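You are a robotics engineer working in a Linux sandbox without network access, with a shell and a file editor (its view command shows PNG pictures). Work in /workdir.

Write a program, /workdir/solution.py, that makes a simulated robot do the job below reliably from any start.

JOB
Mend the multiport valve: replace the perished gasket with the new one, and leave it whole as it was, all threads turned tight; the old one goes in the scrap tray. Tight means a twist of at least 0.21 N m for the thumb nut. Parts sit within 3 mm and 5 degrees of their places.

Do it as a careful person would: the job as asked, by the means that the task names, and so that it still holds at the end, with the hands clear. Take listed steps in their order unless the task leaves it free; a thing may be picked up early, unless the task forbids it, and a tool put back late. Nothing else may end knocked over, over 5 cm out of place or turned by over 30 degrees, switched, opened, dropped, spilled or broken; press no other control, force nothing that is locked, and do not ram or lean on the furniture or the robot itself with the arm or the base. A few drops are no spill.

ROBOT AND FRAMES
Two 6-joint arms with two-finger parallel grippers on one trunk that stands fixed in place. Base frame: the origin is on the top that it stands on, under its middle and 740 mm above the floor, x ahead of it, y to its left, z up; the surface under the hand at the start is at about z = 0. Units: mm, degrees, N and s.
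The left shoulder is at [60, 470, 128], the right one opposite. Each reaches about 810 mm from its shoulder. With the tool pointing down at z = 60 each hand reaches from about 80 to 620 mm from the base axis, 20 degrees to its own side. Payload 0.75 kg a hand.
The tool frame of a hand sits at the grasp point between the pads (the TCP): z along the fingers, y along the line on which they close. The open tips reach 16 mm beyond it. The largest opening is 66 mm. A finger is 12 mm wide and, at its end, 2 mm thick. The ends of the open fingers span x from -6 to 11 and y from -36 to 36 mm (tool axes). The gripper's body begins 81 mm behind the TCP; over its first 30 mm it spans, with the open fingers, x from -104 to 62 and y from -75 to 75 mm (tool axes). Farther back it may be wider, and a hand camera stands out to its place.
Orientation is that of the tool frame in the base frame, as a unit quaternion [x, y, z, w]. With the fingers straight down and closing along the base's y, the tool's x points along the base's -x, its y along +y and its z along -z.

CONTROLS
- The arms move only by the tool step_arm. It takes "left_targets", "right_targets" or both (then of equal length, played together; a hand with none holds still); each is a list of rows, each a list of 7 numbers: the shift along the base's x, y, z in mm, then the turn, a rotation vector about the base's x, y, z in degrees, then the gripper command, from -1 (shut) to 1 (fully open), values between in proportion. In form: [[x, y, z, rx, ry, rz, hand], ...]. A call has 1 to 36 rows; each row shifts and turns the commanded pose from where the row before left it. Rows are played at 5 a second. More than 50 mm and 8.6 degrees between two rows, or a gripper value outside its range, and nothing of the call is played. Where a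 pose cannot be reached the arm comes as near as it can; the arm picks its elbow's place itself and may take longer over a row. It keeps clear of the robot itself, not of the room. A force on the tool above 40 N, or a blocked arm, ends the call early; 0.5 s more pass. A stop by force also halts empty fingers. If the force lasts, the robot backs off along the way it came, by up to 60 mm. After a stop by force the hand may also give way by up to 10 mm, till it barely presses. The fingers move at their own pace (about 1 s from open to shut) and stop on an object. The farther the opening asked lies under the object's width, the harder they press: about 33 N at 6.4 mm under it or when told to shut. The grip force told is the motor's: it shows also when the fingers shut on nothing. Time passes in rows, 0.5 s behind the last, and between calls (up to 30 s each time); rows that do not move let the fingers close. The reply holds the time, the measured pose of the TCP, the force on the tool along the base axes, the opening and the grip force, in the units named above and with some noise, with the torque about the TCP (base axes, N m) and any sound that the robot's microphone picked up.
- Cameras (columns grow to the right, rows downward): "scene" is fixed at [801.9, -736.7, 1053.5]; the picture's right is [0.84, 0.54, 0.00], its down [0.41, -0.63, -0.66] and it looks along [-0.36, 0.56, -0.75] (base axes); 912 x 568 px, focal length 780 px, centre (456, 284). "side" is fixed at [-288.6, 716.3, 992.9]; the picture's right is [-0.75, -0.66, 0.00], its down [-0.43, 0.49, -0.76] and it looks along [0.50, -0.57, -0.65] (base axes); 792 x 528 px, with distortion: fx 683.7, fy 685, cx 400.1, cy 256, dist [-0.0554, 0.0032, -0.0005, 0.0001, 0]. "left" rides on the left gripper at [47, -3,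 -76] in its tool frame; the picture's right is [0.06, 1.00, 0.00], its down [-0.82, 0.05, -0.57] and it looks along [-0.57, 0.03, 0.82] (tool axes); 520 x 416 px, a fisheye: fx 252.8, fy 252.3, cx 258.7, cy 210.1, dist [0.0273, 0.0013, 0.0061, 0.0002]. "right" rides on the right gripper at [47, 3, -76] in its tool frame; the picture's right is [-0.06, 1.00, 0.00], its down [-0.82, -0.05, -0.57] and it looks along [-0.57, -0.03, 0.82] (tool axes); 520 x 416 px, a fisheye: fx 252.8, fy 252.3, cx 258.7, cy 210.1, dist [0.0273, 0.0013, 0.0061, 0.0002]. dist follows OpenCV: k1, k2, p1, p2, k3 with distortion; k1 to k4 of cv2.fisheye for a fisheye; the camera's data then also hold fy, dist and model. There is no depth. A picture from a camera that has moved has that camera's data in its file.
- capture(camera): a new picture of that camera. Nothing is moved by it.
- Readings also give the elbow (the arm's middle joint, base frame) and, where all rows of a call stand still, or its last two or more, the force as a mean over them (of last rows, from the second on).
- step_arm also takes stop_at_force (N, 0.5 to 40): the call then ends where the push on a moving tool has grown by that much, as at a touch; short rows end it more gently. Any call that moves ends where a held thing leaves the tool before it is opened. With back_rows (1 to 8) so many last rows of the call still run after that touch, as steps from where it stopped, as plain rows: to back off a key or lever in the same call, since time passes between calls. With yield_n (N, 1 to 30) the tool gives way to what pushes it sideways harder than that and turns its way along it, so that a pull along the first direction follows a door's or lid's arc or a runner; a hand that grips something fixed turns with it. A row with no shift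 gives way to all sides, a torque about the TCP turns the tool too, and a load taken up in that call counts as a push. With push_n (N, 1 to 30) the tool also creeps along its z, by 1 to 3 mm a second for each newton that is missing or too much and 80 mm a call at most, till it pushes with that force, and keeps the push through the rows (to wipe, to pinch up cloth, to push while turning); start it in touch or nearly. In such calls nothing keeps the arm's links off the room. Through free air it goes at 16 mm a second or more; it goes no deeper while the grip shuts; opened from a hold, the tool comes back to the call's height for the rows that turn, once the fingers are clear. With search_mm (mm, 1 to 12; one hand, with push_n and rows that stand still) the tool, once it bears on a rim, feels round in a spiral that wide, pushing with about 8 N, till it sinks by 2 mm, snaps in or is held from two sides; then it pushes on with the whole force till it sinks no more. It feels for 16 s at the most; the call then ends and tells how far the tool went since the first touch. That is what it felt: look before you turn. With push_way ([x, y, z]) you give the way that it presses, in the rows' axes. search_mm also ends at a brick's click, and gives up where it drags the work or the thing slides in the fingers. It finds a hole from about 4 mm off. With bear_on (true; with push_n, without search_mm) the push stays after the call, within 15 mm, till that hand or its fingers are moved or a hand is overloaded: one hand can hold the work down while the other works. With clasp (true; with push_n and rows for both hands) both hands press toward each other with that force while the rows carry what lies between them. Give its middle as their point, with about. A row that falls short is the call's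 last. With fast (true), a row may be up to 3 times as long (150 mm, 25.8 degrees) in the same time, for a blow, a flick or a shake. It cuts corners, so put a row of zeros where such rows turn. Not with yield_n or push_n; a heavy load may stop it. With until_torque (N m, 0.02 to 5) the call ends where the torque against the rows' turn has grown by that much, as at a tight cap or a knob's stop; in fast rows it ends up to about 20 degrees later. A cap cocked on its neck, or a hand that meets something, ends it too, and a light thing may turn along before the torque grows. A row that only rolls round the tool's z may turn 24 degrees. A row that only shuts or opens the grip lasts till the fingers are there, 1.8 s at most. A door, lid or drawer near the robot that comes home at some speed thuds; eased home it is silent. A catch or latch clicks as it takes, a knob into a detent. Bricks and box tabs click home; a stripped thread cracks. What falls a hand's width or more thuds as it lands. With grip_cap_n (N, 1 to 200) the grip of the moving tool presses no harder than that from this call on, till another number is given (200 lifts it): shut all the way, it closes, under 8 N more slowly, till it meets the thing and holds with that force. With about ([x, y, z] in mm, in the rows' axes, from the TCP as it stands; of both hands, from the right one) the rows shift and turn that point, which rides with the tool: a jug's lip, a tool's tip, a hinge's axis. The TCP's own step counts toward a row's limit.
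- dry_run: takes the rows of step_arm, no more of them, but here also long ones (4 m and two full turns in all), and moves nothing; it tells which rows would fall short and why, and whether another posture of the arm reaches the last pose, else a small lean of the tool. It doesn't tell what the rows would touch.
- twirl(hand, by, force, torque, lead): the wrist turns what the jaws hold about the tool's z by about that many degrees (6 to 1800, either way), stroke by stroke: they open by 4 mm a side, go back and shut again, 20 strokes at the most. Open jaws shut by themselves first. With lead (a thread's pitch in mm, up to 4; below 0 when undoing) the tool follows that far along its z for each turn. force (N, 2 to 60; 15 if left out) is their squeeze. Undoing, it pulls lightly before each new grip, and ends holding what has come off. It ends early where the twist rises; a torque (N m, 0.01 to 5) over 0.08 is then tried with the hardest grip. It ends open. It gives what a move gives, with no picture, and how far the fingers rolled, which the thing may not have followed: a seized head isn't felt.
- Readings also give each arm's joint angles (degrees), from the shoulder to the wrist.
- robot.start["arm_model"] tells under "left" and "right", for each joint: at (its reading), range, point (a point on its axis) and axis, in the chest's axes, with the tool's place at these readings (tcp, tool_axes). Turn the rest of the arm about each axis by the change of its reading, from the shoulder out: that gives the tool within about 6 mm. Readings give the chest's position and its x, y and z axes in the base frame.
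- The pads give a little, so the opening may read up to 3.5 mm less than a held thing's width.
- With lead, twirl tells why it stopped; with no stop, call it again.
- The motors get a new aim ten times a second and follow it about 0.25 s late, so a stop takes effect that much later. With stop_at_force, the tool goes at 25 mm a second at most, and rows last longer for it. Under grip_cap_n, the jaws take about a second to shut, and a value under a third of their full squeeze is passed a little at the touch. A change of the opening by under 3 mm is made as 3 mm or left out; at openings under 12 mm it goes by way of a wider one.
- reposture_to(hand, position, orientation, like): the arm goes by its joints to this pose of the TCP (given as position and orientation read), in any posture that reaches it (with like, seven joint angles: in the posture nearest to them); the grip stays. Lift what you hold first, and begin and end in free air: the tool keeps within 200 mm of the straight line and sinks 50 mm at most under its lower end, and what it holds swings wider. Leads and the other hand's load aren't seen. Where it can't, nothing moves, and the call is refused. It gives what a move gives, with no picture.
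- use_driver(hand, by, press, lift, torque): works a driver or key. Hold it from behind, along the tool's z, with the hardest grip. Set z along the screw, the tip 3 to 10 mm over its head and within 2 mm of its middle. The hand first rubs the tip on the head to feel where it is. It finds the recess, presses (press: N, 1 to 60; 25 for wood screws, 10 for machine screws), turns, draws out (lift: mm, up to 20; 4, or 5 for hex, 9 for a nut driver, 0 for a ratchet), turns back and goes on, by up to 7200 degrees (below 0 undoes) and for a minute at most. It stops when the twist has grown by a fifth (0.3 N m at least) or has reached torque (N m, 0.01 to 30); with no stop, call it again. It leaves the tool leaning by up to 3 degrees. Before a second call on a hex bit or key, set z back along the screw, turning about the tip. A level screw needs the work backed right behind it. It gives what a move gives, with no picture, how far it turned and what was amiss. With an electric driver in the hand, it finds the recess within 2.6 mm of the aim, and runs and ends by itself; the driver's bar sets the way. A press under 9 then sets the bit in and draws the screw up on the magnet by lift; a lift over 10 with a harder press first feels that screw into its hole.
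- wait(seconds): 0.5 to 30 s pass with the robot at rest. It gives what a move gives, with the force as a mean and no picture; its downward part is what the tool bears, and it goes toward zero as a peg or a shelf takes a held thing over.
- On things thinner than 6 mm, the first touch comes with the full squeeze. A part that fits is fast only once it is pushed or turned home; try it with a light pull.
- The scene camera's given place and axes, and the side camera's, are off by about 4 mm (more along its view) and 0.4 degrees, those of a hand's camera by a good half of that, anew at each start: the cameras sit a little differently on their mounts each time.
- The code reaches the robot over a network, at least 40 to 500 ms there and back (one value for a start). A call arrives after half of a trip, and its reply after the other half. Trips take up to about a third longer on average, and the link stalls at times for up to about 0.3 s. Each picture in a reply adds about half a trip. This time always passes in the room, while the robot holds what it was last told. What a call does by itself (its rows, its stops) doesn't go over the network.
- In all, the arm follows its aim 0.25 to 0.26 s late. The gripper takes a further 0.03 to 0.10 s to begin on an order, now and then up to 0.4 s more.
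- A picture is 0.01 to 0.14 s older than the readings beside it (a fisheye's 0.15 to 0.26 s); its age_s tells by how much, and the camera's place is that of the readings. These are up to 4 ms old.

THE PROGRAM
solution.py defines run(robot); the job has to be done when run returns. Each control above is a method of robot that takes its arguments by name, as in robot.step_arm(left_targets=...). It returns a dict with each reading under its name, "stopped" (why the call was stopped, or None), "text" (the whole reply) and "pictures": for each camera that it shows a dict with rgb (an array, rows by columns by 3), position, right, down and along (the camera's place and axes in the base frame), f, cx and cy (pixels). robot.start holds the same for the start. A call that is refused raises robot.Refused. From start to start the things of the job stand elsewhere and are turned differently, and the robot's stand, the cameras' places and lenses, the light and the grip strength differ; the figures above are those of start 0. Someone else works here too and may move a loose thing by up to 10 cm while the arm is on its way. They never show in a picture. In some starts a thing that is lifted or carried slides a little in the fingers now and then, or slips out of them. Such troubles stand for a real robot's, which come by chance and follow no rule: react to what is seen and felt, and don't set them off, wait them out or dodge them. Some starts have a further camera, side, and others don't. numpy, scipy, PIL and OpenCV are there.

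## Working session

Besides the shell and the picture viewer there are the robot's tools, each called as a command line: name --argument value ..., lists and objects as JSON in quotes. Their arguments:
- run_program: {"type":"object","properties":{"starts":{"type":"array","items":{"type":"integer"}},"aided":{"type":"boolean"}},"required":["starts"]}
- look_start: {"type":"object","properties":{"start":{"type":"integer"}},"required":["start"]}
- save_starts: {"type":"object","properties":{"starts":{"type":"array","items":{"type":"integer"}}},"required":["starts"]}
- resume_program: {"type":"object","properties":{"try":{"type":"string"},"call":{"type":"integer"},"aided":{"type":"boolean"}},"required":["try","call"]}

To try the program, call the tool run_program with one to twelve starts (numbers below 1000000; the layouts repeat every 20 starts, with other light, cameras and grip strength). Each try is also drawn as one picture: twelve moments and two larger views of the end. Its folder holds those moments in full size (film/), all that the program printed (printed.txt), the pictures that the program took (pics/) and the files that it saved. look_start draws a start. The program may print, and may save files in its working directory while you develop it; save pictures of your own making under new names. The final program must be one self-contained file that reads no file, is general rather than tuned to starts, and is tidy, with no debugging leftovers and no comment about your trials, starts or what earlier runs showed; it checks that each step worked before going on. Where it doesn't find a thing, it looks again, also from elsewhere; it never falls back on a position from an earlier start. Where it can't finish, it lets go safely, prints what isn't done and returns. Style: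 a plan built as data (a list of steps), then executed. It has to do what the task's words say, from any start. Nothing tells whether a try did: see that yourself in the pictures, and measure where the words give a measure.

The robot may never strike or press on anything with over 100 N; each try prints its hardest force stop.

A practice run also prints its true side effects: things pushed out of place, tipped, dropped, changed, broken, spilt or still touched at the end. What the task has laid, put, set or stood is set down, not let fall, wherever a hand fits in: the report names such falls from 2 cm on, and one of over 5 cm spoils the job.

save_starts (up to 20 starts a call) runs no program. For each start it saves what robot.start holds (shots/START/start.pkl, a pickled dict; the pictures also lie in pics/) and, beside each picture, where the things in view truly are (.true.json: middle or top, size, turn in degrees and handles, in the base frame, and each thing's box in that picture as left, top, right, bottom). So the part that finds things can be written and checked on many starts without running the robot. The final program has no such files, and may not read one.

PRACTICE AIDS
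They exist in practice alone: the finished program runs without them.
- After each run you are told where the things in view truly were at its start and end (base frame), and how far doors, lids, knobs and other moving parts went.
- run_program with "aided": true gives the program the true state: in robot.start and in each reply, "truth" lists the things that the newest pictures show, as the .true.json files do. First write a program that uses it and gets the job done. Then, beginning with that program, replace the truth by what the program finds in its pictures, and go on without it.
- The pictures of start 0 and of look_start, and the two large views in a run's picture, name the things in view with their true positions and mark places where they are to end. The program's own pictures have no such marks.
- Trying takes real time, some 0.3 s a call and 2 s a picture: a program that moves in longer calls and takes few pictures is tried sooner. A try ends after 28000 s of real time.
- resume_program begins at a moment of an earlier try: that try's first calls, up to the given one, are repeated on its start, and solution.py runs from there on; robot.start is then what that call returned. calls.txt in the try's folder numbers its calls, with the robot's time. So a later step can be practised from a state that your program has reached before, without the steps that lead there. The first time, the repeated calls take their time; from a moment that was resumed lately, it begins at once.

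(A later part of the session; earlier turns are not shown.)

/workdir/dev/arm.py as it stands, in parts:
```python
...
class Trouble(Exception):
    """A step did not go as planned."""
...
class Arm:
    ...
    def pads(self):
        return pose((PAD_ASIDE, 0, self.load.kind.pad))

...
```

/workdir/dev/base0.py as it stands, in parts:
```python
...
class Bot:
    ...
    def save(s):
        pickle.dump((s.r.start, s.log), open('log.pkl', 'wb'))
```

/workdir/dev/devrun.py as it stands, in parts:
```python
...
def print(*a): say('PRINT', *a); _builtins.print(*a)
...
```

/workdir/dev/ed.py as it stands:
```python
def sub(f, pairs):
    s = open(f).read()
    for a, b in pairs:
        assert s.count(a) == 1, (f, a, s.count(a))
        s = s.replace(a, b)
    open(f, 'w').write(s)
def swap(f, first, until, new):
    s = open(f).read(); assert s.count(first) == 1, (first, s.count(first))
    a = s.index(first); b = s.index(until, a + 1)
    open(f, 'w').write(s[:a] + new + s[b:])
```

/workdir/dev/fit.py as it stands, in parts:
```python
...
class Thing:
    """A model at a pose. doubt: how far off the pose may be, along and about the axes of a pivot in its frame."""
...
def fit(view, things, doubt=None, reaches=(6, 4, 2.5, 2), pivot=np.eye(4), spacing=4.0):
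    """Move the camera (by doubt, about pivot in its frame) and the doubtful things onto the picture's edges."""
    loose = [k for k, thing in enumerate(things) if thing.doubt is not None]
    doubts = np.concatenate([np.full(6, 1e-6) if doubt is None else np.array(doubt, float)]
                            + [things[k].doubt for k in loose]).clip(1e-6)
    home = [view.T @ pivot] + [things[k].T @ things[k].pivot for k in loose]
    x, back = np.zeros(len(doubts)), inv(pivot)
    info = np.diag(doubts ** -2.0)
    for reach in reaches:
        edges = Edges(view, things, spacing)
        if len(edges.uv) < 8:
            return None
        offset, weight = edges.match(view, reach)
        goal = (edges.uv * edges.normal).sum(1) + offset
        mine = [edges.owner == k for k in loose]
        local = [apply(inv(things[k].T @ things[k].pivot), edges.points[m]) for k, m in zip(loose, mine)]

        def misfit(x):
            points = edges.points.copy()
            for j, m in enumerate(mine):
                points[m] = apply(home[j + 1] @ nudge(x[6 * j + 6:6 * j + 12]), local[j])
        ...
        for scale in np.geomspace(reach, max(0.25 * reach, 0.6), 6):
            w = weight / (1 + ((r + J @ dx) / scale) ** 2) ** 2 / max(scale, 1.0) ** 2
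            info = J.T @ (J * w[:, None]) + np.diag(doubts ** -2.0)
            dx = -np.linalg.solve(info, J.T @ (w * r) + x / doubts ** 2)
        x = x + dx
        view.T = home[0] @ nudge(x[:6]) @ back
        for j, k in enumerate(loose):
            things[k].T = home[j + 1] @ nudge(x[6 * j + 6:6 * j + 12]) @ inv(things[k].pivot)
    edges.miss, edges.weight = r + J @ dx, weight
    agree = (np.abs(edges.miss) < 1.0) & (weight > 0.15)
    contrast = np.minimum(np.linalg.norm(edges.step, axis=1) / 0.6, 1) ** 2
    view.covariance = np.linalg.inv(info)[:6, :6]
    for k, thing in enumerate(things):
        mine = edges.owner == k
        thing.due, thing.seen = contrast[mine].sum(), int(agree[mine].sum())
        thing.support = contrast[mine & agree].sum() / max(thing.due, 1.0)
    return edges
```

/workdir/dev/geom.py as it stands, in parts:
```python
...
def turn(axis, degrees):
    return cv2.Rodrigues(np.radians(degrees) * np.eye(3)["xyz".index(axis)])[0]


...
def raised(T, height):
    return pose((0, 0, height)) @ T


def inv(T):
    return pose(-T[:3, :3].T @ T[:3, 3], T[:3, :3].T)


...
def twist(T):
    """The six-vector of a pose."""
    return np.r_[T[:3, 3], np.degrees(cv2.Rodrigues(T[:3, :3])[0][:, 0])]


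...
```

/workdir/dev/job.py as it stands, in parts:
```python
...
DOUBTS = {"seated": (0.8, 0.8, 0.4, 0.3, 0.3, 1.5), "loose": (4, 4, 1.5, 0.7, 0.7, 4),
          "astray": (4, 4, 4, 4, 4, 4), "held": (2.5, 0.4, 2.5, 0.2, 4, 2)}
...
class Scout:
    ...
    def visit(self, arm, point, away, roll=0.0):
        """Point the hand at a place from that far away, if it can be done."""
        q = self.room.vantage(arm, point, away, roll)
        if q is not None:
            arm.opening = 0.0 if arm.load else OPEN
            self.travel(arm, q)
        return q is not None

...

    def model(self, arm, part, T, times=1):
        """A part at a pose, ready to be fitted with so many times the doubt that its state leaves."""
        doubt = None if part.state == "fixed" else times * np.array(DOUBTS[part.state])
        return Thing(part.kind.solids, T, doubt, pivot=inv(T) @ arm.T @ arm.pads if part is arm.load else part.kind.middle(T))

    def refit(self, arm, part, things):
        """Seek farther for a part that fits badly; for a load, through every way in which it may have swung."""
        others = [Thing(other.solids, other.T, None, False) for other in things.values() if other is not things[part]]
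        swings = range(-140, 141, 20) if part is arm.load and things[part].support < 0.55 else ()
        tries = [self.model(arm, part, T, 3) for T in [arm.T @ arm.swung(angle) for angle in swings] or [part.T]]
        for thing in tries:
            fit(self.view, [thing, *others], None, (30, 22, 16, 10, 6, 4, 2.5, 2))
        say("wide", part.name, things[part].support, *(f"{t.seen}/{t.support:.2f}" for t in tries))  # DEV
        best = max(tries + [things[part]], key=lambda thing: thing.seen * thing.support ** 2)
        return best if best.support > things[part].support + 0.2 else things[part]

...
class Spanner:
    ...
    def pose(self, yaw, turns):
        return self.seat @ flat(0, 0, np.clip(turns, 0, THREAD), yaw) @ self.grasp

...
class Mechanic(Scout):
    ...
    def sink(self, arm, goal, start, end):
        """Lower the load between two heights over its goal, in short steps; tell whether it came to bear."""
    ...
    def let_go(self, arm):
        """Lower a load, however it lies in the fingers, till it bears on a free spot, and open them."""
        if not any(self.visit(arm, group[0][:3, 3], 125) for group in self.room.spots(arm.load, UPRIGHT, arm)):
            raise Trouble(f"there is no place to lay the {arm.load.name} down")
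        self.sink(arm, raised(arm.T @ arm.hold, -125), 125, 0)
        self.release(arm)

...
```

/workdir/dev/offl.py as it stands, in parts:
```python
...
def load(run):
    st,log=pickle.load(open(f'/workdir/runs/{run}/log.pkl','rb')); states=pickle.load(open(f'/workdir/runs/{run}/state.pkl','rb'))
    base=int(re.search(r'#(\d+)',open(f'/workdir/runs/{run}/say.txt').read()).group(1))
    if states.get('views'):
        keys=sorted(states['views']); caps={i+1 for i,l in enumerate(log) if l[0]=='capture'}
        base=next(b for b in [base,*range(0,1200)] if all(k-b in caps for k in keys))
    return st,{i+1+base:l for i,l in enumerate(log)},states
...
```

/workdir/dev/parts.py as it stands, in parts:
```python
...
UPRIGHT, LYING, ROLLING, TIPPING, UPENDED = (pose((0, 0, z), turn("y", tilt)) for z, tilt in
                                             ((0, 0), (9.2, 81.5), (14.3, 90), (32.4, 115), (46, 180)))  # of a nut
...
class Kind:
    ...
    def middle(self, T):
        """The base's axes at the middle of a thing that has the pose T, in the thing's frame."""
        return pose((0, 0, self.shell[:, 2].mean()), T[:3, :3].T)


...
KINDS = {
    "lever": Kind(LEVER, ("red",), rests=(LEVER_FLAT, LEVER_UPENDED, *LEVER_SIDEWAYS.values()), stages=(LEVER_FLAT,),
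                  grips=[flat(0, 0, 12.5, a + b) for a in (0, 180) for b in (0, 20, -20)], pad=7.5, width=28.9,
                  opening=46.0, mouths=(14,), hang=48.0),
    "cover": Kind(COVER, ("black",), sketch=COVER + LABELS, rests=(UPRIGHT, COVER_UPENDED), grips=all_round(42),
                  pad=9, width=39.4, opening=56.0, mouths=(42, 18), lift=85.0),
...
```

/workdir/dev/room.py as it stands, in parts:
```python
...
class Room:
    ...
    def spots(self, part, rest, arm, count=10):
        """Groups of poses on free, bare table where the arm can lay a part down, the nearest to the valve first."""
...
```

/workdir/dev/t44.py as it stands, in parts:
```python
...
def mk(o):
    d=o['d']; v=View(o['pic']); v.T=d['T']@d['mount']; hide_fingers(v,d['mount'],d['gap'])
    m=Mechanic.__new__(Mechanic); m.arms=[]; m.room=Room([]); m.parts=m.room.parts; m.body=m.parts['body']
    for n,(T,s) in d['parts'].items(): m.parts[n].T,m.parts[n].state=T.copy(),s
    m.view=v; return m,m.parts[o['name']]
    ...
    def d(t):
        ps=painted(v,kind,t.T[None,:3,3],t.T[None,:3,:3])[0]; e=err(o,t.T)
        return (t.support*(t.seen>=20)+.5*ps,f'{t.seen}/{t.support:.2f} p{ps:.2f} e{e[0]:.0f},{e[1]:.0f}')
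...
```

```bash
cd /workdir; grep -vE "pull" runs/044_start78/say.txt | cut -c1-190 | head -70
```

```text
==== step 8 park ('cover',) #285 t=832 real 0 cpu 1
#287 t=836 look left arm [-0.1  0.1 -0.  -0.  -0.  -0. ] lever:23/0.44 rotor:5/1.00 new gasket:88/0.69 nut 1:36/0.95 nut 2:37/0.84 body:82/0.70
#289 t=842 look left arm [ 0.1  0.   0.  -0.   0.   0. ] lever:20/0.39 rotor:4/1.00 new gasket:89/0.68 nut 1:33/0.92 nut 2:38/0.86 body:86/0.76
#289 t=842 spot cover [332.3 253.4  49.4] y-100 t180 210 0.84 0.44 true [331, 236, 25] y80 t180 err [-2.  -0.4 -0.5]
#291 t=852 look left arm [0. 0. 0. 0. 0. 0.] lever:1/1.00 cover:132/0.77 new gasket:386/0.88 nut 1:40/0.93 nut 2:54/0.88
       cover moved [-0.3  0.8 -1.   1.   0.2 -0. ] at [331.6 253.8  50.4] y-100 t179.6 true [331, 236, 25] y80 t180 err [-2.3 -0.1  0.5]
#298 t=862 took cover left T [266.8 300.2  59.3] head -35 lean 2 q [ 41.  -8. 134.  -1.  51.   3.] gap 21.30
wide cover 0.22 5/0.13 20/0.11 32/0.15 28/0.84 24/0.40 21/0.30 26/0.21 32/0.19 95/0.67 12/0.15 5/0.03 24/0.05 36/0.10 32/0.05 27/0.04
#302 t=871 look left arm [0. 0. 0. 0. 0. 0.] cover:95/0.67 new gasket:246/0.91 nut 2:39/0.91
       cover moved [ -1.    6.   15.2 -13.4  -6.1   0.6] at [322.5 255.9 183.3] y-102 t165.7 true [320, 240, 153] y79 t167 err [-6.2  1.9  4.3]
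PRINT park cover: the cover has swung in the fingers
#305 t=881 look left arm [0. 0. 0. 0. 0. 0.] lever:5/1.00 cover:106/0.75 new gasket:167/0.93 nut 2:22/0.83
       cover moved [-0.   1.3  0.9 -1.1 -0.7  0.2] at [323.3 255.4 326.7] y-102 t164.1 true [322, 240, 295] y79 t166 err [-7.9  2.   5.5]
#308 t=892    sink 13.8 [ 0.9 -0.9 14.7] F [-5.3, -2.9, 0.6]
#309 t=893    sink 11.6 [-0.1  0.1 12.3] F [1.2, 0.5, 0.9]
#310 t=894    sink 9.5 [0.5 0.3 9.4] F [0.5, 0.8, 1.7]
#311 t=895    sink 7.3 [-0.3  0.1  8.5] F [-0.6, 0.1, 1.6]
#312 t=896    sink 5.1 [-1.1 -0.   6.3] F [0.5, 1.7, 3.3]
#313 t=897    sink 2.9 [-0.5 -0.2  5.9] F [-0.6, 0.3, 3.1]
#314 t=899    sink 0.7 [ 0.  -0.5  5.4] F [-2.4, 0.1, 6.2]
wide cover 0.12 28/0.14
#319 t=908 look left arm [0. 0. 0. 0. 0. 0.] cover:25/0.12
       cover moved [ 3.8  2.  -1.5  0.1 -0.1  4.9] at [418.1 396.9   2.3] y5 t0.8 true [440, 380, 25] y-1 t0 err [-4.3 18.6  2.5]
#321 t=912 look left arm [0. 0. 0. 0. 0. 0.] lever:53/0.98 nut 1:31/0.89
#323 t=919 look left arm [0. 0. 0. 0. 0. 0.] lever:58/1.00 new gasket:21/0.81 nut 1:10/0.73
#323 t=919 spot cover [420.6 380.    0.7] y-1 t0 169 0.78 0.72 true [440, 380, 25] y-1 t0 err [-1.5 -0.4  0.7]
#325 t=929 look left arm [0. 0. 0. 0. 0. 0.] lever:67/1.00 cover:234/0.81 nut 1:17/0.90
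       cover moved [-0.3  0.2  0.2  0.  -0.1 -0. ] at [420.3 380.2   0.8] y-1 t0.2 true [440, 380, 25] y-1 t0 err [-1.8 -0.2  0.9]
#332 t=940 took cover left T [422.3 378.5  51.5] head -16 lean 1 q [ 15.  11. 111.  -2.  55.  -4.] gap 38.20
#335 t=945 look left arm [0. 0. 0. 0. 0. 0.] lever:66/0.98 cover:367/0.90 nut 1:21/0.83
       cover moved [-0.5  0.1  0.3 -0.1 -0.1 -0.1] at [422.  379.5  85.6] y-1 t0.2 true [443, 379, 109] y-1 t0 err [-3.2  0.3  1.7]
#337 t=947 look left arm [0. 0. 0. 0. 0. 0.] lever:66/0.98 cover:374/0.91 nut 1:2/0.46
       cover moved [ 0.  0. -0. -0. -0. -0.] at [410.9 395.8  84.2] y0 t0.2 true [432, 396, 108] y0 t1 err [-3.1 -0.1  1.1]
#339 t=952    sink 2.9 [1.  0.  2.5] F [-5.8, 0.9, 0.5]
#340 t=953    sink 0.8 [ 1.8 -0.1  1.4] F [0.9, 0.6, 5.1]
#341 t=954    sink -1.4 [1.9 0.  1.2] F [0.2, -1.0, 9.8]
#342 t=955    sink -3.5 [ 2.  -0.2  1. ] F [-0.6, -0.4, 17.0]
#346 t=960 look left arm [0. 0. 0. 0. 0. 0.] lever:60/1.00 cover:309/0.83
       cover moved [ 0.3  0.1 -0.3  0.2  0.2  0.3] at [414.4 395.4   1. ] y1 t0.3 true [435, 395, 25] y0 t0 err [-2.7  0.5  1.1]
PRINT reached the end #346 t=960 real 80
```

View /workdir/runs/044_start78/film.png

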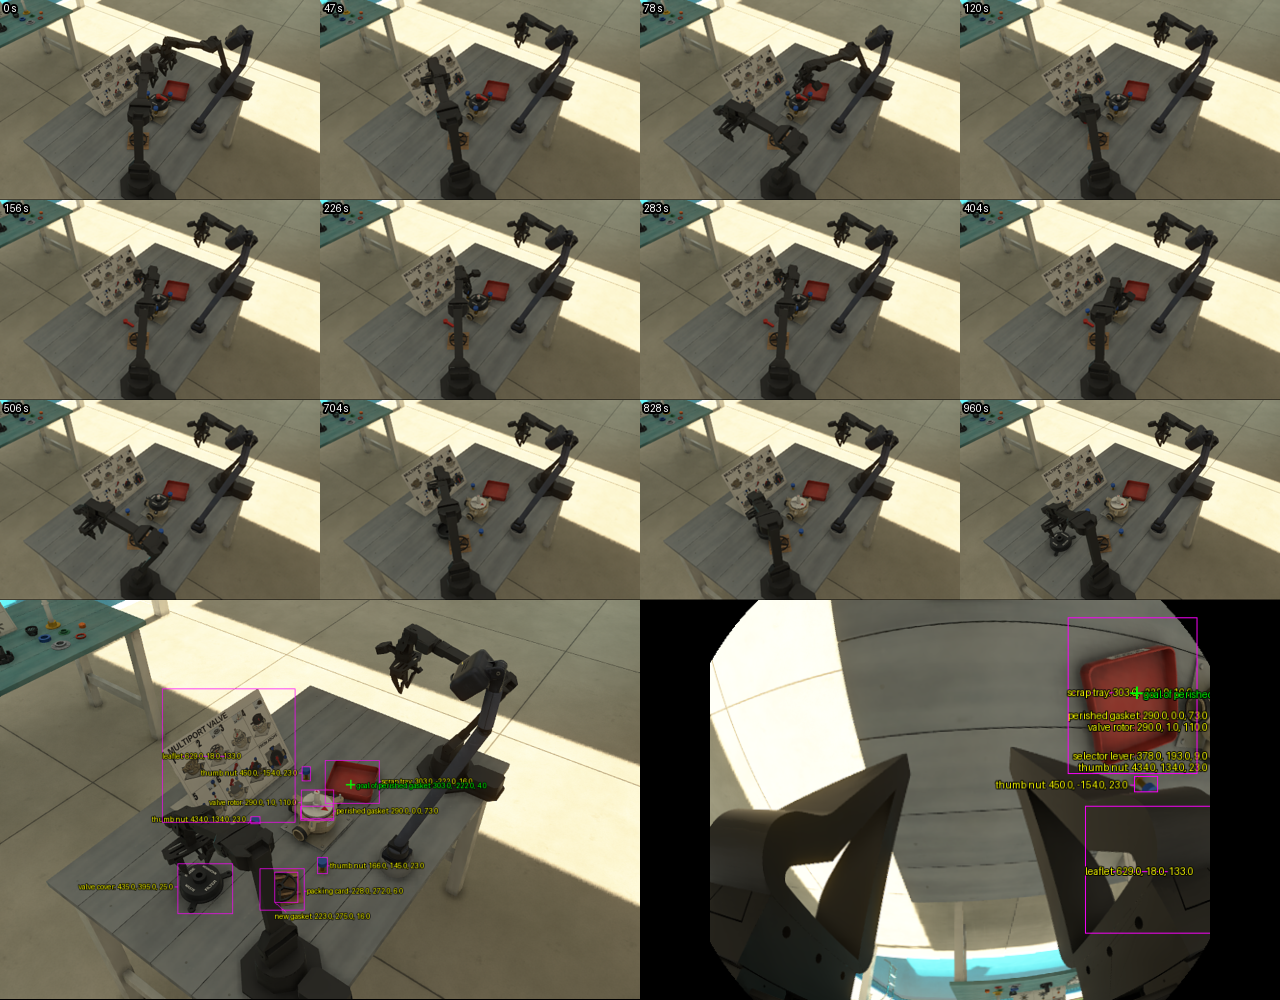

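resume_program --try "041_start76" --call 405 --aided true

```text
start 76: the program ran to its end; ended at 1276 s after 56 calls; force stops 0; side effects: valve cover is still touched; picture: runs/045_start76/film.png
truly, at the start (base frame, mm): new gasket middle [389.0, 191.0, 16.0], turned -75.0 degrees; valve cover middle [258.0, -50.0, 100.0], turned -90.0 degrees; thumb nut middle [324.0, -50.0, 104.0], turned -90.0 degrees; thumb nut middle [205.0, 26.0, 104.0], turned -90.0 degrees; thumb nut middle [204.0, -126.0, 104.0], turned -90.0 degrees; selector lever middle [214.0, -50.0, 139.0], turned -90.0 degrees; valve scrap top [243.0, -305.0, 4.0], turned -102.0 degrees; scrap tray middle [243.0, -305.0, 16.0], turned -102.0 degrees; packing card middle [389.0, 191.0, 6.0], turned -85.0 degrees; leaflet middle [596.0, -26.0, 133.0], turned -94.0 degrees
truly, at the end (base frame, mm): new gasket middle [239.0, -49.0, 73.0], turned -90.0 degrees; valve rotor middle [239.0, -50.0, 110.0], turned -90.0 degrees; valve cover middle [259.0, 495.0, 156.0], turned -66.0 degrees; thumb nut middle [408.0, -150.0, 23.0], turned -117.0 degrees; thumb nut middle [226.0, 131.0, 23.0], turned -89.0 degrees; thumb nut middle [366.0, -190.0, 23.0], turned -130.0 degrees; selector lever middle [415.0, -366.0, 10.0], turned 91.0 degrees; perished gasket middle [243.0, -305.0, 8.0], turned -120.0 degrees; valve scrap top [243.0, -305.0, 4.0], turned -102.0 degrees; scrap tray middle [243.0, -305.0, 16.0], turned -102.0 degrees; packing card middle [389.0, 192.0, 6.0], turned -85.0 degrees
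fit_in cover: the cover is not seen in the fingers
fit_in cover: there is no place to lay the cover down
fit_in cover: there is no place to lay the cover down
fit_in cover: there is no place to lay the cover down
fit_in cover: there is no place to lay the cover down
fit_in cover: there is no place to lay the cover down
fit_in cover: there is no place to lay the cover down
recover : there is no place to lay the cover down
recover : there is no place to lay the cover down
recover : there is no place to lay the cover down
recover : there is no place to lay the cover down
recover : there is no place to lay the cover down
recover : there is no place to lay the cover down
recover : there is no place to lay the cover down
unload : there is no place to lay the cover down
unload : there is no place to lay the cover down
unload : there is no place to lay the cover down
unload : there is no place to lay the cover down
unload : there is no place to lay the cover down
unload : there is no place to lay the cover down
unload : there is no place to lay the cover down
Not done from step 13
```

```bash
cd /workdir; grep -vE "pull|sink" runs/045_start76/say.txt | cut -c1-200 | head -24
```

```text
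==== step 13 fit_in ('cover',) #405 t=1048 real 0 cpu 1
#407 t=1052 look left arm [-0.   0.2 -0.  -0.  -0.  -0. ] rotor:89/0.84 new gasket:1/1.00 nut 2:28/0.95 body:179/0.75
#409 t=1061 look left arm [ 0.   0.1 -0.  -0.   0.  -0. ] rotor:88/0.83 new gasket:2/1.00 nut 2:31/0.88 body:170/0.75
#409 t=1061 spot cover [79.7 99.4 48.4] y-133 t179 210 0.81 0.36 true [60, 84, 27] y47 t177 err [ 7.4  1.9 -3.4]
#411 t=1073 look left arm [ 0.1 -0.   0.1 -0.  -0.   0. ] cover:155/0.78 rotor:27/0.93 new gasket:1/0.34 body:162/0.73
       cover moved [ 0.4 -0.6 -1.2  0.   0.1 -0.6] at [79.8 98.8 49.6] y-133 t178.9 true [60, 84, 27] y47 t177 err [ 7.7  1.1 -2.2]
#417 t=1082 took cover left T [163.7  72.6  59. ] head -18 lean 8 q [72. 19. 97.  9. 69. 48.] gap 21.30
wide cover 0.15 17/0.26 4/0.11 35/0.19 27/0.07 54/0.24 97/0.38 34/0.17 37/0.18 39/0.19 23/0.14 9/0.08 16/0.17 7/0.29 13/0.29 21/0.14
#421 t=1091 look left arm [ 0.  -0.  -0.6 -0.2  0.1 -0. ] cover:97/0.38 nut 2:12/0.90 body:135/0.91
       cover moved [-25.8 -17.5  59.9  47.6 -17.9  11.6] at [110.4 102.7 138.5] y-136 t128.9 true [111, 82, 111] y23 t131 err [ 4.5 -0.4  5.7]
PRINT fit_in cover: the cover is not seen in the fingers
wide cover 0.17 10/0.08 7/0.16 31/0.15 36/0.08 62/0.24 108/0.45 39/0.19 25/0.18 42/0.25 20/0.13 17/0.15 27/0.28 6/0.18 24/0.20 30/0.37
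#424 t=1102 look left arm [0. 0. 0. 0. 0. 0.] cover:108/0.45 nut 2:4/0.92 body:55/1.00
       cover moved [-27.6 -21.5  72.3  44.8 -16.   11.7] at [ 87.  207.8 246.8] y-139 t131.7 true [84, 188, 231] y20 t129 err [ 6.1 -1.1 -6.6]
PRINT fit_in cover: there is no place to lay the cover down
wide cover 0.19 11/0.09 8/0.19 20/0.04 34/0.09 66/0.24 63/0.26 41/0.20 30/0.19 34/0.23 23/0.13 22/0.18 39/0.28 7/0.36 18/0.16 21/0.23
#426 t=1110 look left arm [0. 0. 0. 0. 0. 0.] cover:26/0.19 nut 2:5/0.77 body:55/1.00
       cover moved [ 0.7  0.3 -1.6 -0.5  0.1 -0.4] at [ 51.2 204.2 322.1] y-134 t179.1 true [85, 187, 232] y19 t129 err [-46.4   3.9  65.2]
PRINT fit_in cover: there is no place to lay the cover down
wide cover 0.15 15/0.16 7/0.16 30/0.11 29/0.06 72/0.25 71/0.26 44/0.21 27/0.17 40/0.24 23/0.15 34/0.08 27/0.31 9/0.20 20/0.18 29/0.38
#428 t=1120 look left arm [0. 0. 0. 0. 0. 0.] cover:24/0.15 nut 2:6/0.94 body:52/0.95
       cover moved [ 1.6 -0.6  5.4  2.9 -1.6 -1.2] at [ 51.  202.7 314.3] y-134 t175.8 true [86, 187, 231] y19 t128 err [-45.7   1.7  58. ]
PRINT fit_in cover: there is no place to lay the cover down
wide cover 0.18 21/0.17 7/0.16 33/0.13 29/0.06 72/0.25 76/0.28 41/0.19 29/0.19 41/0.23 24/0.14 18/0.15 32/0.16 4/0.16 21/0.18 30/0.37
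```

```bash
cd /workdir/dev; cat sim_look.py | head -30; cat > t63.py <<'E'
from t44 import *
from PIL import Image
ims=[]
for run,c,base in (('045_start76',421,405),('045_start76',424,405),('044_start78',302,285)):
    st,log,states=load(run); d=states['views'][c]; o=dict(d=d,pic=log[c-base][2]['pictures'][d['side']],name='cover'); m,p=mk(o); v=m.view
    p.kind=KINDS['cover'].fallen[0]; pads=pose((3,0,p.kind.pad)); hold=inv(d['T'])@p.T; out=[]
    for doubt in ((7.5,1.2,7.5,.6,12,6),(7.5,2.4,7.5,6,12,6),(7.5,3,7.5,12,12,12)):
        ts=[]
        for a in range(-140,141,20):
            T=d['T']@pads@pose(R=turn('y',a))@inv(pads)@hold
            t=Thing(p.kind.solids,T,doubt,pivot=inv(T)@d['T']@pads); e=fit(v,[t],None,(30,22,16,10,6,4,2.5,2)); t.e=e; ts.append(t)
        t=max(ts,key=lambda t:t.seen*t.support**2); out.append(f'{t.seen}/{t.support:.2f} {twist(inv(pads)@inv(d["T"])@t.T@inv(hold)@pads).round()}')
    print(out); im=v.rgb.clip(0,255).astype(np.uint8).copy()
    for q,w in zip(t.e.uv,t.e.weight*(abs(t.e.miss)<1)): cv2.circle(im,tuple(int(x) for x in q),1,(0,255,0) if w>.15 else (255,0,0),-1)
    ims.append(im)
Image.fromarray(np.hstack(ims)).save('/tmp/o.png')
E
OMP_NUM_THREADS=1 python3 t63.py
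```

```text
from offl import *
import job, time
from job import *
LOG=[]
job.say=lambda *a: LOG.append(' '.join(f'{x:.2f}' if isinstance(x,float) else str(x) for x in a))
for n in ('note_view','note_look','note_spot','note_arm','note_sink','note_swing'): setattr(job,n,lambda *a: None)
class Fake(Arm):
    T=None
    def learn(s,*a): pass
    def view(s): return s._v
_C={}
def setup(run,c,step=None):
    if run not in _C: _C.clear(); _C[run]=load(run)
    st,log,states=_C[run]; v,d=view_at(log,states,c)
    S=states[max(k for k in states if isinstance(k,int) and states[k]['call']<c)]
    m=Mechanic.__new__(Mechanic); m.arms=[]
    for ad in S['arms']:
        a=Fake.__new__(Fake); a.__dict__.update(ad); a.load=None; a.limits[4,0]=CROOK; m.arms.append(a)
    m.room=Room(m.arms); m.parts=m.room.parts; m.body=m.parts['body']
    m.room.floor.bare,m.room.floor.paper=(x.astype(np.float32) for x in S['floor'])
    for n,(T,s) in d['parts'].items(): m.parts[n].T,m.parts[n].state=T.copy(),s
    a=next(a for a in m.arms if a.side==d['side']); a.T,a.mount,a.gap,a._v=d['T'],d['mount'],d['gap'],v
    if d['load']: a.load=m.parts[d['load']]; a.hold=inv(a.T)@a.load.T; a.grasp=inv(a.hold)
    m.busy=a
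    return m,a
if __name__=='__main__':
    for arg in sys.argv[1:]:
        run,cs=arg.split(':')
        for c in cs.split(','):
            m,a=setup(run,int(c)); LOG.clear(); t=time.time(); seen=m.look(a)Traceback (most recent call last):
  File "/workdir/dev/t63.py", line 5, in <module>
    st,log,states=load(run); d=states['views'][c]; o=dict(d=d,pic=log[c-base][2]['pictures'][d['side']],name='cover'); m,p=mk(o); v=m.view
                                                                  ~~~^^^^^^^^
KeyError: 16
```

View /tmp/o.png

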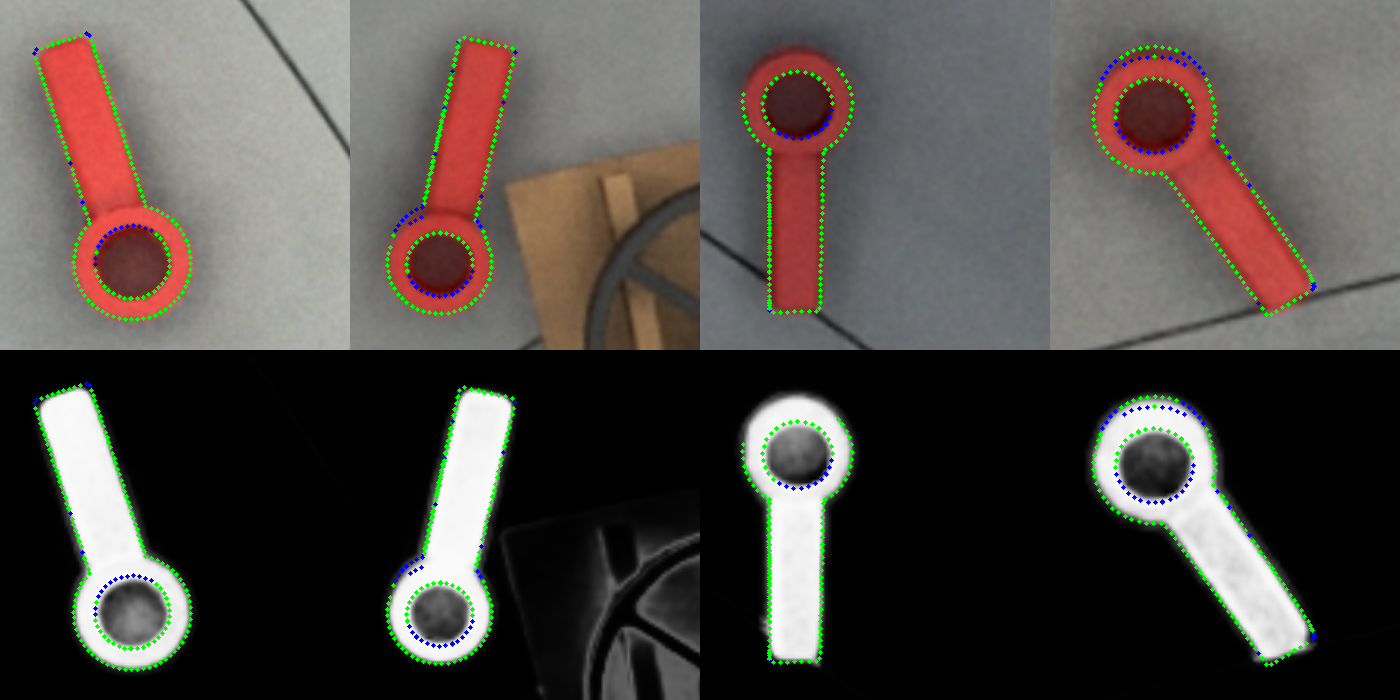

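```bash
cd /workdir/dev; sed -i 's/log\[c-base\]/log[c]/' t63.py; OMP_NUM_THREADS=1 python3 t63.py
```

```text
['154/0.61 [  1.   4.   0.   1. -50.  11.]', '217/0.91 [  0.   0.   2.  -2. -49.  12.]', '218/0.91 [  0.   0.   2.  -2. -49.  12.]']
['142/0.53 [  1.   5.   1.   1. -50.  11.]', '198/0.83 [  0.   0.   2.  -2. -50.  12.]', '197/0.83 [  0.   0.   2.  -2. -50.  12.]']
['104/0.65 [ 4. -1. -6.  0. 15.  1.]', '96/0.61 [ 4. -1. -6.  0. 15.  0.]', '100/0.65 [ 4. -1. -7.  0. 15.  0.]']
```

View /tmp/o.png

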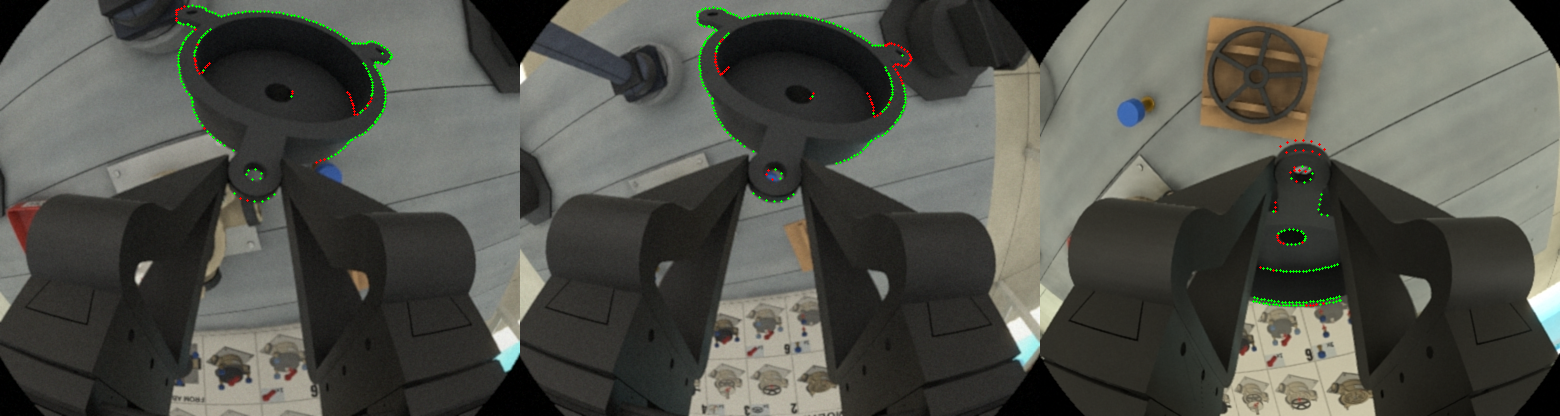

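```bash
cd /workdir/dev; python3 - <<'E'
from ed import *
sub('job.py',[('''    def model(self, arm, part, T, times=1):
        """A part at a pose, ready to be fitted with so many times the doubt that its state leaves."""
        doubt = None if part.state == "fixed" else times * np.array(DOUBTS[part.state])
        return Thing(part.kind.solids, T, doubt, pivot=inv(T) @ arm.T @ arm.pads if part is arm.load else part.kind.middle(T))
''','''    def model(self, arm, part, T, wide=False):
        """A part at a pose, ready to be fitted with the doubt that its state leaves, or with a wider one."""
        doubt = 3 * np.maximum(DOUBTS[part.state], 1) if wide else DOUBTS.get(part.state)
        pivot = inv(T) @ arm.T @ arm.pads if part is arm.load else part.kind.middle(T)
        return Thing(part.kind.solids, T, doubt, pivot=pivot)
'''),("self.model(arm, part, T, 3)","self.model(arm, part, T, True)"),
('''        if not any(self.visit(arm, group[0][:3, 3], 125) for group in self.room.spots(arm.load, UPRIGHT, arm)):
            raise Trouble(f"there is no place to lay the {arm.load.name} down")
        self.sink(arm, raised(arm.T @ arm.hold, -125), 125, 0)
''','''        height = 125 + arm.load.kind.hang
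        if not any(self.visit(arm, group[0][:3, 3], height) for group in self.room.spots(arm.load, UPRIGHT, arm)):
            raise Trouble(f"there is no place to lay the {arm.load.name} down")
        self.sink(arm, raised(arm.T @ arm.hold, -height), height, 0)
''')])
sub('fit.py',[("    info = np.diag(doubts ** -2.0)\n    for reach","    for reach"),("            return None\n        offset","            return\n        offset"),
("""    edges.miss, edges.weight = r + J @ dx, weight
    agree = (np.abs(edges.miss) < 1.0) & (weight > 0.15)
""","""    edges.miss, edges.weight = r + J @ dx, weight  # DEV
    agree = (np.abs(r + J @ dx) < 1.0) & (weight > 0.15)
"""),("    return edges","    return edges  # DEV")])
E
cat head.txt; cat geom.py; sed -n 40,143p solid.py; cat hand.py; sed -n 1,13p fit.py; cat build.py
```

```text
"""Mend the multiport valve: take it apart, change the gasket, and put it together again.

The things are known as solid models, which are found by their colours and fitted to the edges in the hand
cameras' pictures. The valve's body is the landmark by which the arms' readings are corrected. PLAN, at the end,
lists the steps; each checks its result, and is tried again from the room as it then is.
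"""
from dataclasses import dataclass, replace
from functools import cache, partial

import cv2
import numpy as np
from scipy.spatial.transform import Rotation


# ---------------------------------------------------------------- poses

def pose(p=(0, 0, 0), R=None):
    """A 4 x 4 pose from a place and a rotation matrix."""
    T = np.eye(4)
    T[:3, 3] = p
    if R is not None:
        T[:3, :3] = R
    return T


def turn(axis, degrees):
    return cv2.Rodrigues(np.radians(degrees) * np.eye(3)["xyz".index(axis)])[0]


def flat(x, y, z=0.0, yaw=0.0):
    """An upright pose."""
    return pose((x, y, z), turn("z", yaw))


def raised(T, height):
    return pose((0, 0, height)) @ T


def inv(T):
    return pose(-T[:3, :3].T @ T[:3, 3], T[:3, :3].T)


def apply(T, points):
    return np.asarray(points, float) @ T[:3, :3].T + T[:3, 3]


def nudge(d):
    """The pose of a six-vector: a shift in mm and a rotation vector in degrees."""
    return pose(d[:3], cv2.Rodrigues(np.radians(np.asarray(d[3:6], float)))[0])


def twist(T):
    """The six-vector of a pose."""
    return np.r_[T[:3, 3], np.degrees(cv2.Rodrigues(T[:3, :3])[0][:, 0])]


def yaw_of(T):
    return float(np.degrees(np.arctan2(T[1, 0], T[0, 0])))


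def tilt_of(T):
    return float(np.degrees(np.arccos(np.clip(T[2, 2], -1, 1))))


def wrap(angle, period=360.0):
    return (angle + period / 2) % period - period / 2


def polar(radius, degrees, z=0.0):
    return np.array([radius * np.cos(np.radians(degrees)), radius * np.sin(np.radians(degrees)), z])


def norm(v):
    return float(np.linalg.norm(v))


# ---------------------------------------------------------------- pictures

class View:
    """A picture and its camera; T is the camera's pose in the base frame."""

    def __init__(self, picture):
        self.rgb = picture["rgb"].astype(np.float32)
        self.height, self.width = self.rgb.shape[:2]
        axes = np.array([picture["right"], picture["down"], picture["along"]], float).T
        self.T = pose(picture["position"], Rotation.from_matrix(axes).as_matrix())
        self.focal = np.array([picture["f"], picture.get("fy", picture["f"])], float)
        self.centre = np.array([picture["cx"], picture["cy"]], float) - 0.5
        self.fisheye = picture.get("model") == "fisheye"
        self.dist = np.array(picture.get("dist", np.zeros(5)), float)
        self.clear = np.ones((self.height, self.width), np.uint8)
        self.likeness = None

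    def _bend(self, r):
        """The lens's factor at an angle (fisheye) or a tangent (other lenses)."""
        k, r2 = self.dist, r * r
        if self.fisheye:
            return 1 + r2 * (k[0] + r2 * (k[1] + r2 * (k[2] + r2 * k[3])))
        return 1 + r2 * (k[0] + r2 * (k[1] + r2 * k[4]))

    def pixels(self, q):
        """Pixels of points given in the camera's frame."""
        side = np.hypot(q[:, 0], q[:, 1]) + 1e-9
        r = np.arctan2(side, q[:, 2]) if self.fisheye else np.minimum(side / np.maximum(q[:, 2], 1e-6), 1.5)
        return self.centre + self.focal * q[:, :2] * (r * self._bend(r) / side)[:, None]

    def rays(self, uv):
        """Unit rays through pixels, in the camera's frame."""
        xy = (np.asarray(uv, float) - self.centre) / self.focal
        seen = np.hypot(xy[:, 0], xy[:, 1]) + 1e-9
        r = seen
        for _ in range(6):
            r = seen / self._bend(r)
        angle = r if self.fisheye else np.arctan(r)
        return np.c_[xy * (np.sin(angle) / seen)[:, None], np.cos(angle)]

    def project(self, points):
        return self.pixels(apply(inv(self.T), np.atleast_2d(points)))

    def hide(self, points):
        """Leave out of account the part of the picture that these points span."""
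        local = apply(inv(self.T), points)
        uv = self.pixels(local[local[:, 2] > 5])
        if len(uv):
            cv2.fillConvexPoly(self.clear, cv2.convexHull(np.round(uv).astype(np.int32)), 0)

    def colours(self, uv, image=None):
        uv = np.asarray(uv, np.float32)
        grid = uv.reshape(len(uv), -1, 2)
        image = self.rgb if image is None else image
        out = cv2.remap(image, grid, None, cv2.INTER_LINEAR, borderMode=cv2.BORDER_REPLICATE)
        return out.reshape(uv.shape[:-1] + image.shape[2:])

    def shows(self, uv):
        """Which pixels lie in the picture and are not hidden by the hand."""
        u, v = np.round(uv[..., 0]).astype(int), np.round(uv[..., 1]).astype(int)
        inside = (u >= 2) & (u < self.width - 2) & (v >= 2) & (v < self.height - 2)
        return inside & (self.clear[np.clip(v, 0, self.height - 1), np.clip(u, 0, self.width - 1)] > 0)
        along = rays @ to
        near = np.flatnonzero(to @ to - along ** 2 <= reach2)
        if not len(near):
            continue
        o, d = -to @ T[:3, :3], rays[near] @ T[:3, :3]
        d = np.where(np.abs(d) < 1e-9, 1e-9, d)
        t, n = _hit_tube(o, d, *size) if round_ else _hit_prism(o, d, *size)
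        first = (t > 0) & (t < far[near])
        near = near[first]
        far[near], paint[near], normal[near] = t[first], PAINTS.index(colour), n[first] @ T[:3, :3].T
    return far, paint, normal


def _normals(corners):
    sides = (np.roll(corners, -1, 0) - corners)[:, ::-1] * [1, -1]
    return sides / np.linalg.norm(sides, axis=1)[:, None]


def _hit_prism(o, d, corners, half):
    sides = _normals(corners)
    faces = np.vstack([np.c_[sides, np.zeros(len(sides))], [0, 0, 1], [0, 0, -1]])
    rate = d @ faces.T + 1e-12
    t = (np.r_[(sides * corners).sum(1), half, half] - faces @ o) / rate
    enter, leave = np.where(rate < 0, t, -np.inf), np.where(rate > 0, t, np.inf)
    return np.where(enter.max(1) <= leave.min(1), enter.max(1), np.inf), faces[enter.argmax(1)]


def _hit_tube(o, d, radius, bore, half):
    t = (-np.sign(d[:, 2]) * half - o[2]) / d[:, 2]
    r = np.hypot(*(o[:2] + t[:, None] * d[:, :2]).T)
    t = np.where((r <= radius) & (r >= bore), t, np.inf)
    n = -np.sign(d) * [0, 0, 1]
    a, b = (d[:, :2] ** 2).sum(1), d[:, :2] @ o[:2]
    for wall, side in ((radius, -1), (bore, 1)):
        if wall > 0:
            disc = b * b - a * (o[:2] @ o[:2] - wall ** 2)
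            tw = (-b + side * np.sqrt(np.maximum(disc, 0))) / a
            p = o + tw[:, None] * d
            hit = (disc > 0) & (np.abs(p[:, 2]) <= half) & (tw > 0) & (tw < t)
            t = np.where(hit, tw, t)
            n[hit] = -side * p[hit] * [1, 1, 0] / wall
    return t, n


def outline(solids, eye, step):
    """Points and tangents, about step mm apart, on the solids' edges as seen from eye."""
    points, tangents = [], []
    for round_, T, size, _, edges in solids:
        if not edges:
            continue
        p, t = [], []

        def line(a, b):
            n = max(1, int(norm(b - a) / step + 0.37))
            p.append(a + (b - a) * ((np.arange(n) + 0.5) / n)[:, None])
            t.append(np.tile((b - a) / norm(b - a), (n, 1)))

        if round_:
            radius, bore, half = size
            o = (eye - T[:3, 3]) @ T[:3, :3]
            for r in (radius, bore) if bore else (radius,):
                a = np.linspace(0, 2 * np.pi, max(8, int(2 * np.pi * r / step + 0.37)), endpoint=False)
                for z in (half, -half):
                    p.append(np.c_[r * np.cos(a), r * np.sin(a), np.full(len(a), z)])
                    t.append(np.c_[-np.sin(a), np.cos(a), np.zeros(len(a))])
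            spread = np.degrees(np.arccos(min(1.0, radius / (norm(o[:2]) + 1e-9))))
            for side in (-spread, spread):
                a = np.degrees(np.arctan2(o[1], o[0])) + side
                line(polar(radius, a, -half), polar(radius, a, half))
        else:
            corners, half = size
            for a, b in zip(corners, np.roll(corners, -1, 0)):
                line(np.r_[a, half], np.r_[b, half])
                if half > 0.2:
                    line(np.r_[a, -half], np.r_[b, -half])
                    line(np.r_[a, -half], np.r_[a, half])
        points.append(apply(T, np.vstack(p)))
        tangents.append(np.vstack(t) @ T[:3, :3].T)
    return np.vstack(points), np.vstack(tangents)


def distance(solids, points):
    """How far each point is from the nearest of the solids; below 0 inside."""
    nearest = np.full(len(points), np.inf)
    for round_, T, size, _, _ in solids:
        p = (points - T[:3, 3]) @ T[:3, :3]
        if round_:
            r = np.hypot(p[:, 0], p[:, 1])
            side = np.maximum(r - size[0], size[1] - r) if size[1] else r - size[0]
        else:
            sides = _normals(size[0])
            side = (p[:, :2] @ sides.T - (sides * size[0]).sum(1)).max(1)
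        end = np.abs(p[:, 2]) - size[-1]
        nearest = np.minimum(nearest, np.where((side > 0) & (end > 0), np.hypot(side, end), np.maximum(side, end)))
    return nearest


def shade(paint, normal):
    """The colour to expect of a surface: upright faces are darker than those that face up."""
    return COLOURS[paint] * (0.68 + 0.32 * normal[:, 2:3])


def placed(solids, T):
    return [(round_, T @ local, *rest) for round_, local, *rest in solids]
from fit import *


# ---------------------------------------------------------------- the hand in its own camera

FINGER_EDGES = np.array([[[9.8, -0.18, 16.45], [0.12, 0.08, 15.79]],
                         [[-2.74, -0.42, 11.48], [-22.38, -5.89, -42.95]],
                         [[9.54, -4.4, 11.18], [17.03, -20.26, -25.8]]])
FINGER_SHAPE = np.array([[18.6, -23.6, -33.0], [9.2, -2.4, 16.6], [10.2, 0.1, 16.6], [-1.0, 0.2, 16.0],
                         [-26.0, -6.7, -53.0], [-22.0, -6.0, -80.0]])


def mount_of(side):
    """The hand camera's nominal pose in the tool frame."""
    s = 1 if side == "right" else -1
    axes = np.array([[-0.0602 * s, -0.8168, -0.5738], [0.9982, -0.0493 * s, -0.0346 * s], [0.0, -0.5748, 0.8183]])
    return pose((47.0, 2.85 * s, -75.6), Rotation.from_matrix(axes).as_matrix())


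def hide_fingers(view, mount, gap):
    """Mark the fingers, the hand and the dark rim of the lens as hiding the picture."""
    view.clear[:] = 0
    cv2.circle(view.clear, tuple(int(c) for c in view.centre), int(1.1 * view.focal[0]), 1, -1)
    view.clear[385:] = 0
    t = np.linspace(0, 1, 8)[:, None, None]
    shape = (FINGER_SHAPE[:-1] * (1 - t) + FINGER_SHAPE[1:] * t).transpose(1, 0, 2).reshape(-1, 3)
    for side, rim in ((1, -50), (-1, view.width + 50)):
        uv = view.pixels(apply(inv(mount), (shape - [0, gap / 2, 0]) * [1, side, 1]))
        corners = [[uv[-1, 0], 500], [rim, 500], [rim, uv[0, 1] - 6]]
        polygon = np.round(np.vstack([uv, corners])).astype(np.int32)
        cv2.fillPoly(view.clear, [polygon], 0)
        cv2.polylines(view.clear, [polygon], True, 0, 3)


def finger_edges(view, gap, mount):
    """Points on the fingers' edges in the camera's frame, and the edges' outward normals in the picture."""
    t = np.linspace(0.1, 0.9, 16)[:, None, None]
    line = (FINGER_EDGES[:, 0] * (1 - t) + FINGER_EDGES[:, 1] * t).reshape(-1, 3) - [0, gap / 2, 0]
    ahead = line + 0.002 * np.tile(FINGER_EDGES[:, 1] - FINGER_EDGES[:, 0], (16, 1))
    points, ahead = (apply(inv(mount), np.vstack([p, p * [1, -1, 1]])) for p in (line, ahead))
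    way = view.pixels(ahead) - view.pixels(points)
    outward = np.r_[np.tile([1, 1, -1], 16), np.tile([-1, -1, 1], 16)]
    return points, way[:, ::-1] * [1, -1] * (outward / np.linalg.norm(way, axis=1))[:, None]


def fit_mount(shots, mount):
    """The hand camera's true pose in the tool frame, and the share of the fingers' edges that bear it out.

    Shots are pairs of a view and the fingers' gap in it. A search over all likely shifts comes before the fine fit.
    """
    shifts, score = np.reshape(np.meshgrid(*[np.arange(-8, 8.1, 0.8)] * 3), (3, -1)).T, 0.0
    for view, gap in shots:
        points, normal = finger_edges(view, gap, mount)
        uv = view.pixels((points - shifts[:, None]).reshape(-1, 3)).reshape(len(shifts), -1, 2)
        light = np.log(view.rgb.mean(2) + 15)
        score += np.clip(view.colours(uv + 2 * normal, light) - view.colours(uv - 2 * normal, light), -0.05, 0.15).mean(1)
    doubt, x = np.array([2.5, 2.5, 2.5, 0.1, 0.1, 0.15]), np.r_[shifts[score.argmax()], 0, 0, 0]
    for reach in (4, 3, 2):
        rows, offsets = [], np.arange(-reach - 3, reach + 3.01, 0.5)
        for view, gap in shots:
            points, normal = finger_edges(view, gap, mount @ nudge(x))
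            uv = view.pixels(points)
            grey = view.colours(uv[:, None] + offsets[None, :, None] * normal[:, None]).mean(2)
            slope, inner, outer = grey[:, 2:] - grey[:, :-2], grey[:, :-12], grey[:, 12:]
            k, best = np.arange(len(uv)), (slope[:, 5:-5] / (inner + 15) ** 1.5).argmax(1)
            lo, mid, hi = (slope[k, best + j] for j in (4, 5, 6))
            miss = -offsets[6:-6][best] - np.clip(0.25 * (hi - lo) / np.maximum(2 * mid - lo - hi, 1e-6), -0.5, 0.5)
            J = [((view.pixels(apply(inv(nudge(0.01 * e)), points)) - uv) * normal).sum(1) / 0.01 for e in np.eye(6)]
            rows.append(np.c_[np.array(J).T, miss][(outer[k, best] > 1.15 * inner[k, best]) & (mid > 3)])
        rows, dx = np.vstack(rows), np.zeros(6)
        J, miss = rows[:, :6], rows[:, 6]
        for scale in np.geomspace(reach, max(0.15 * reach, 0.4), 8):
            w = 1 / (1 + ((miss + J @ dx) / scale) ** 2) ** 2 / max(scale, 0.7) ** 2
            dx = -np.linalg.solve(J.T @ (J * w[:, None]) + np.diag(doubt ** -2), J.T @ (w * miss) + x / doubt ** 2)
        x = x + dx
    return mount @ nudge(x), (np.abs(miss + J @ dx) < 0.7).sum() / (96 * len(shots))
from solid import *


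# ---------------------------------------------------------------- fitting models to pictures

OPPONENT = np.array([[1, 1, 1], [1, 0, -1], [1, -2, 1]]) * np.array([[1 / 3], [0.9], [0.5]])


def tone(rgb):
    """Log brightness and two log colour ratios; their steps don't depend on light or colour cast."""
    return np.log(np.maximum(rgb, 0) + 14.0) @ OPPONENT.T


import sys,re
mods=sys.argv[1:]; out=[]
for k,m in enumerate(mods):
    s=open(f'/workdir/dev/{m}.py').read()
    s=re.sub(r'^from (geom|solid|fit|hand|arm|model\w*|parts|find|room|job) import \*\n','',s,flags=re.M)
    out.append(s.strip('\n'))
open('/workdir/solution.py','w').write('\n\n\n'.join(out)+'\n')
```

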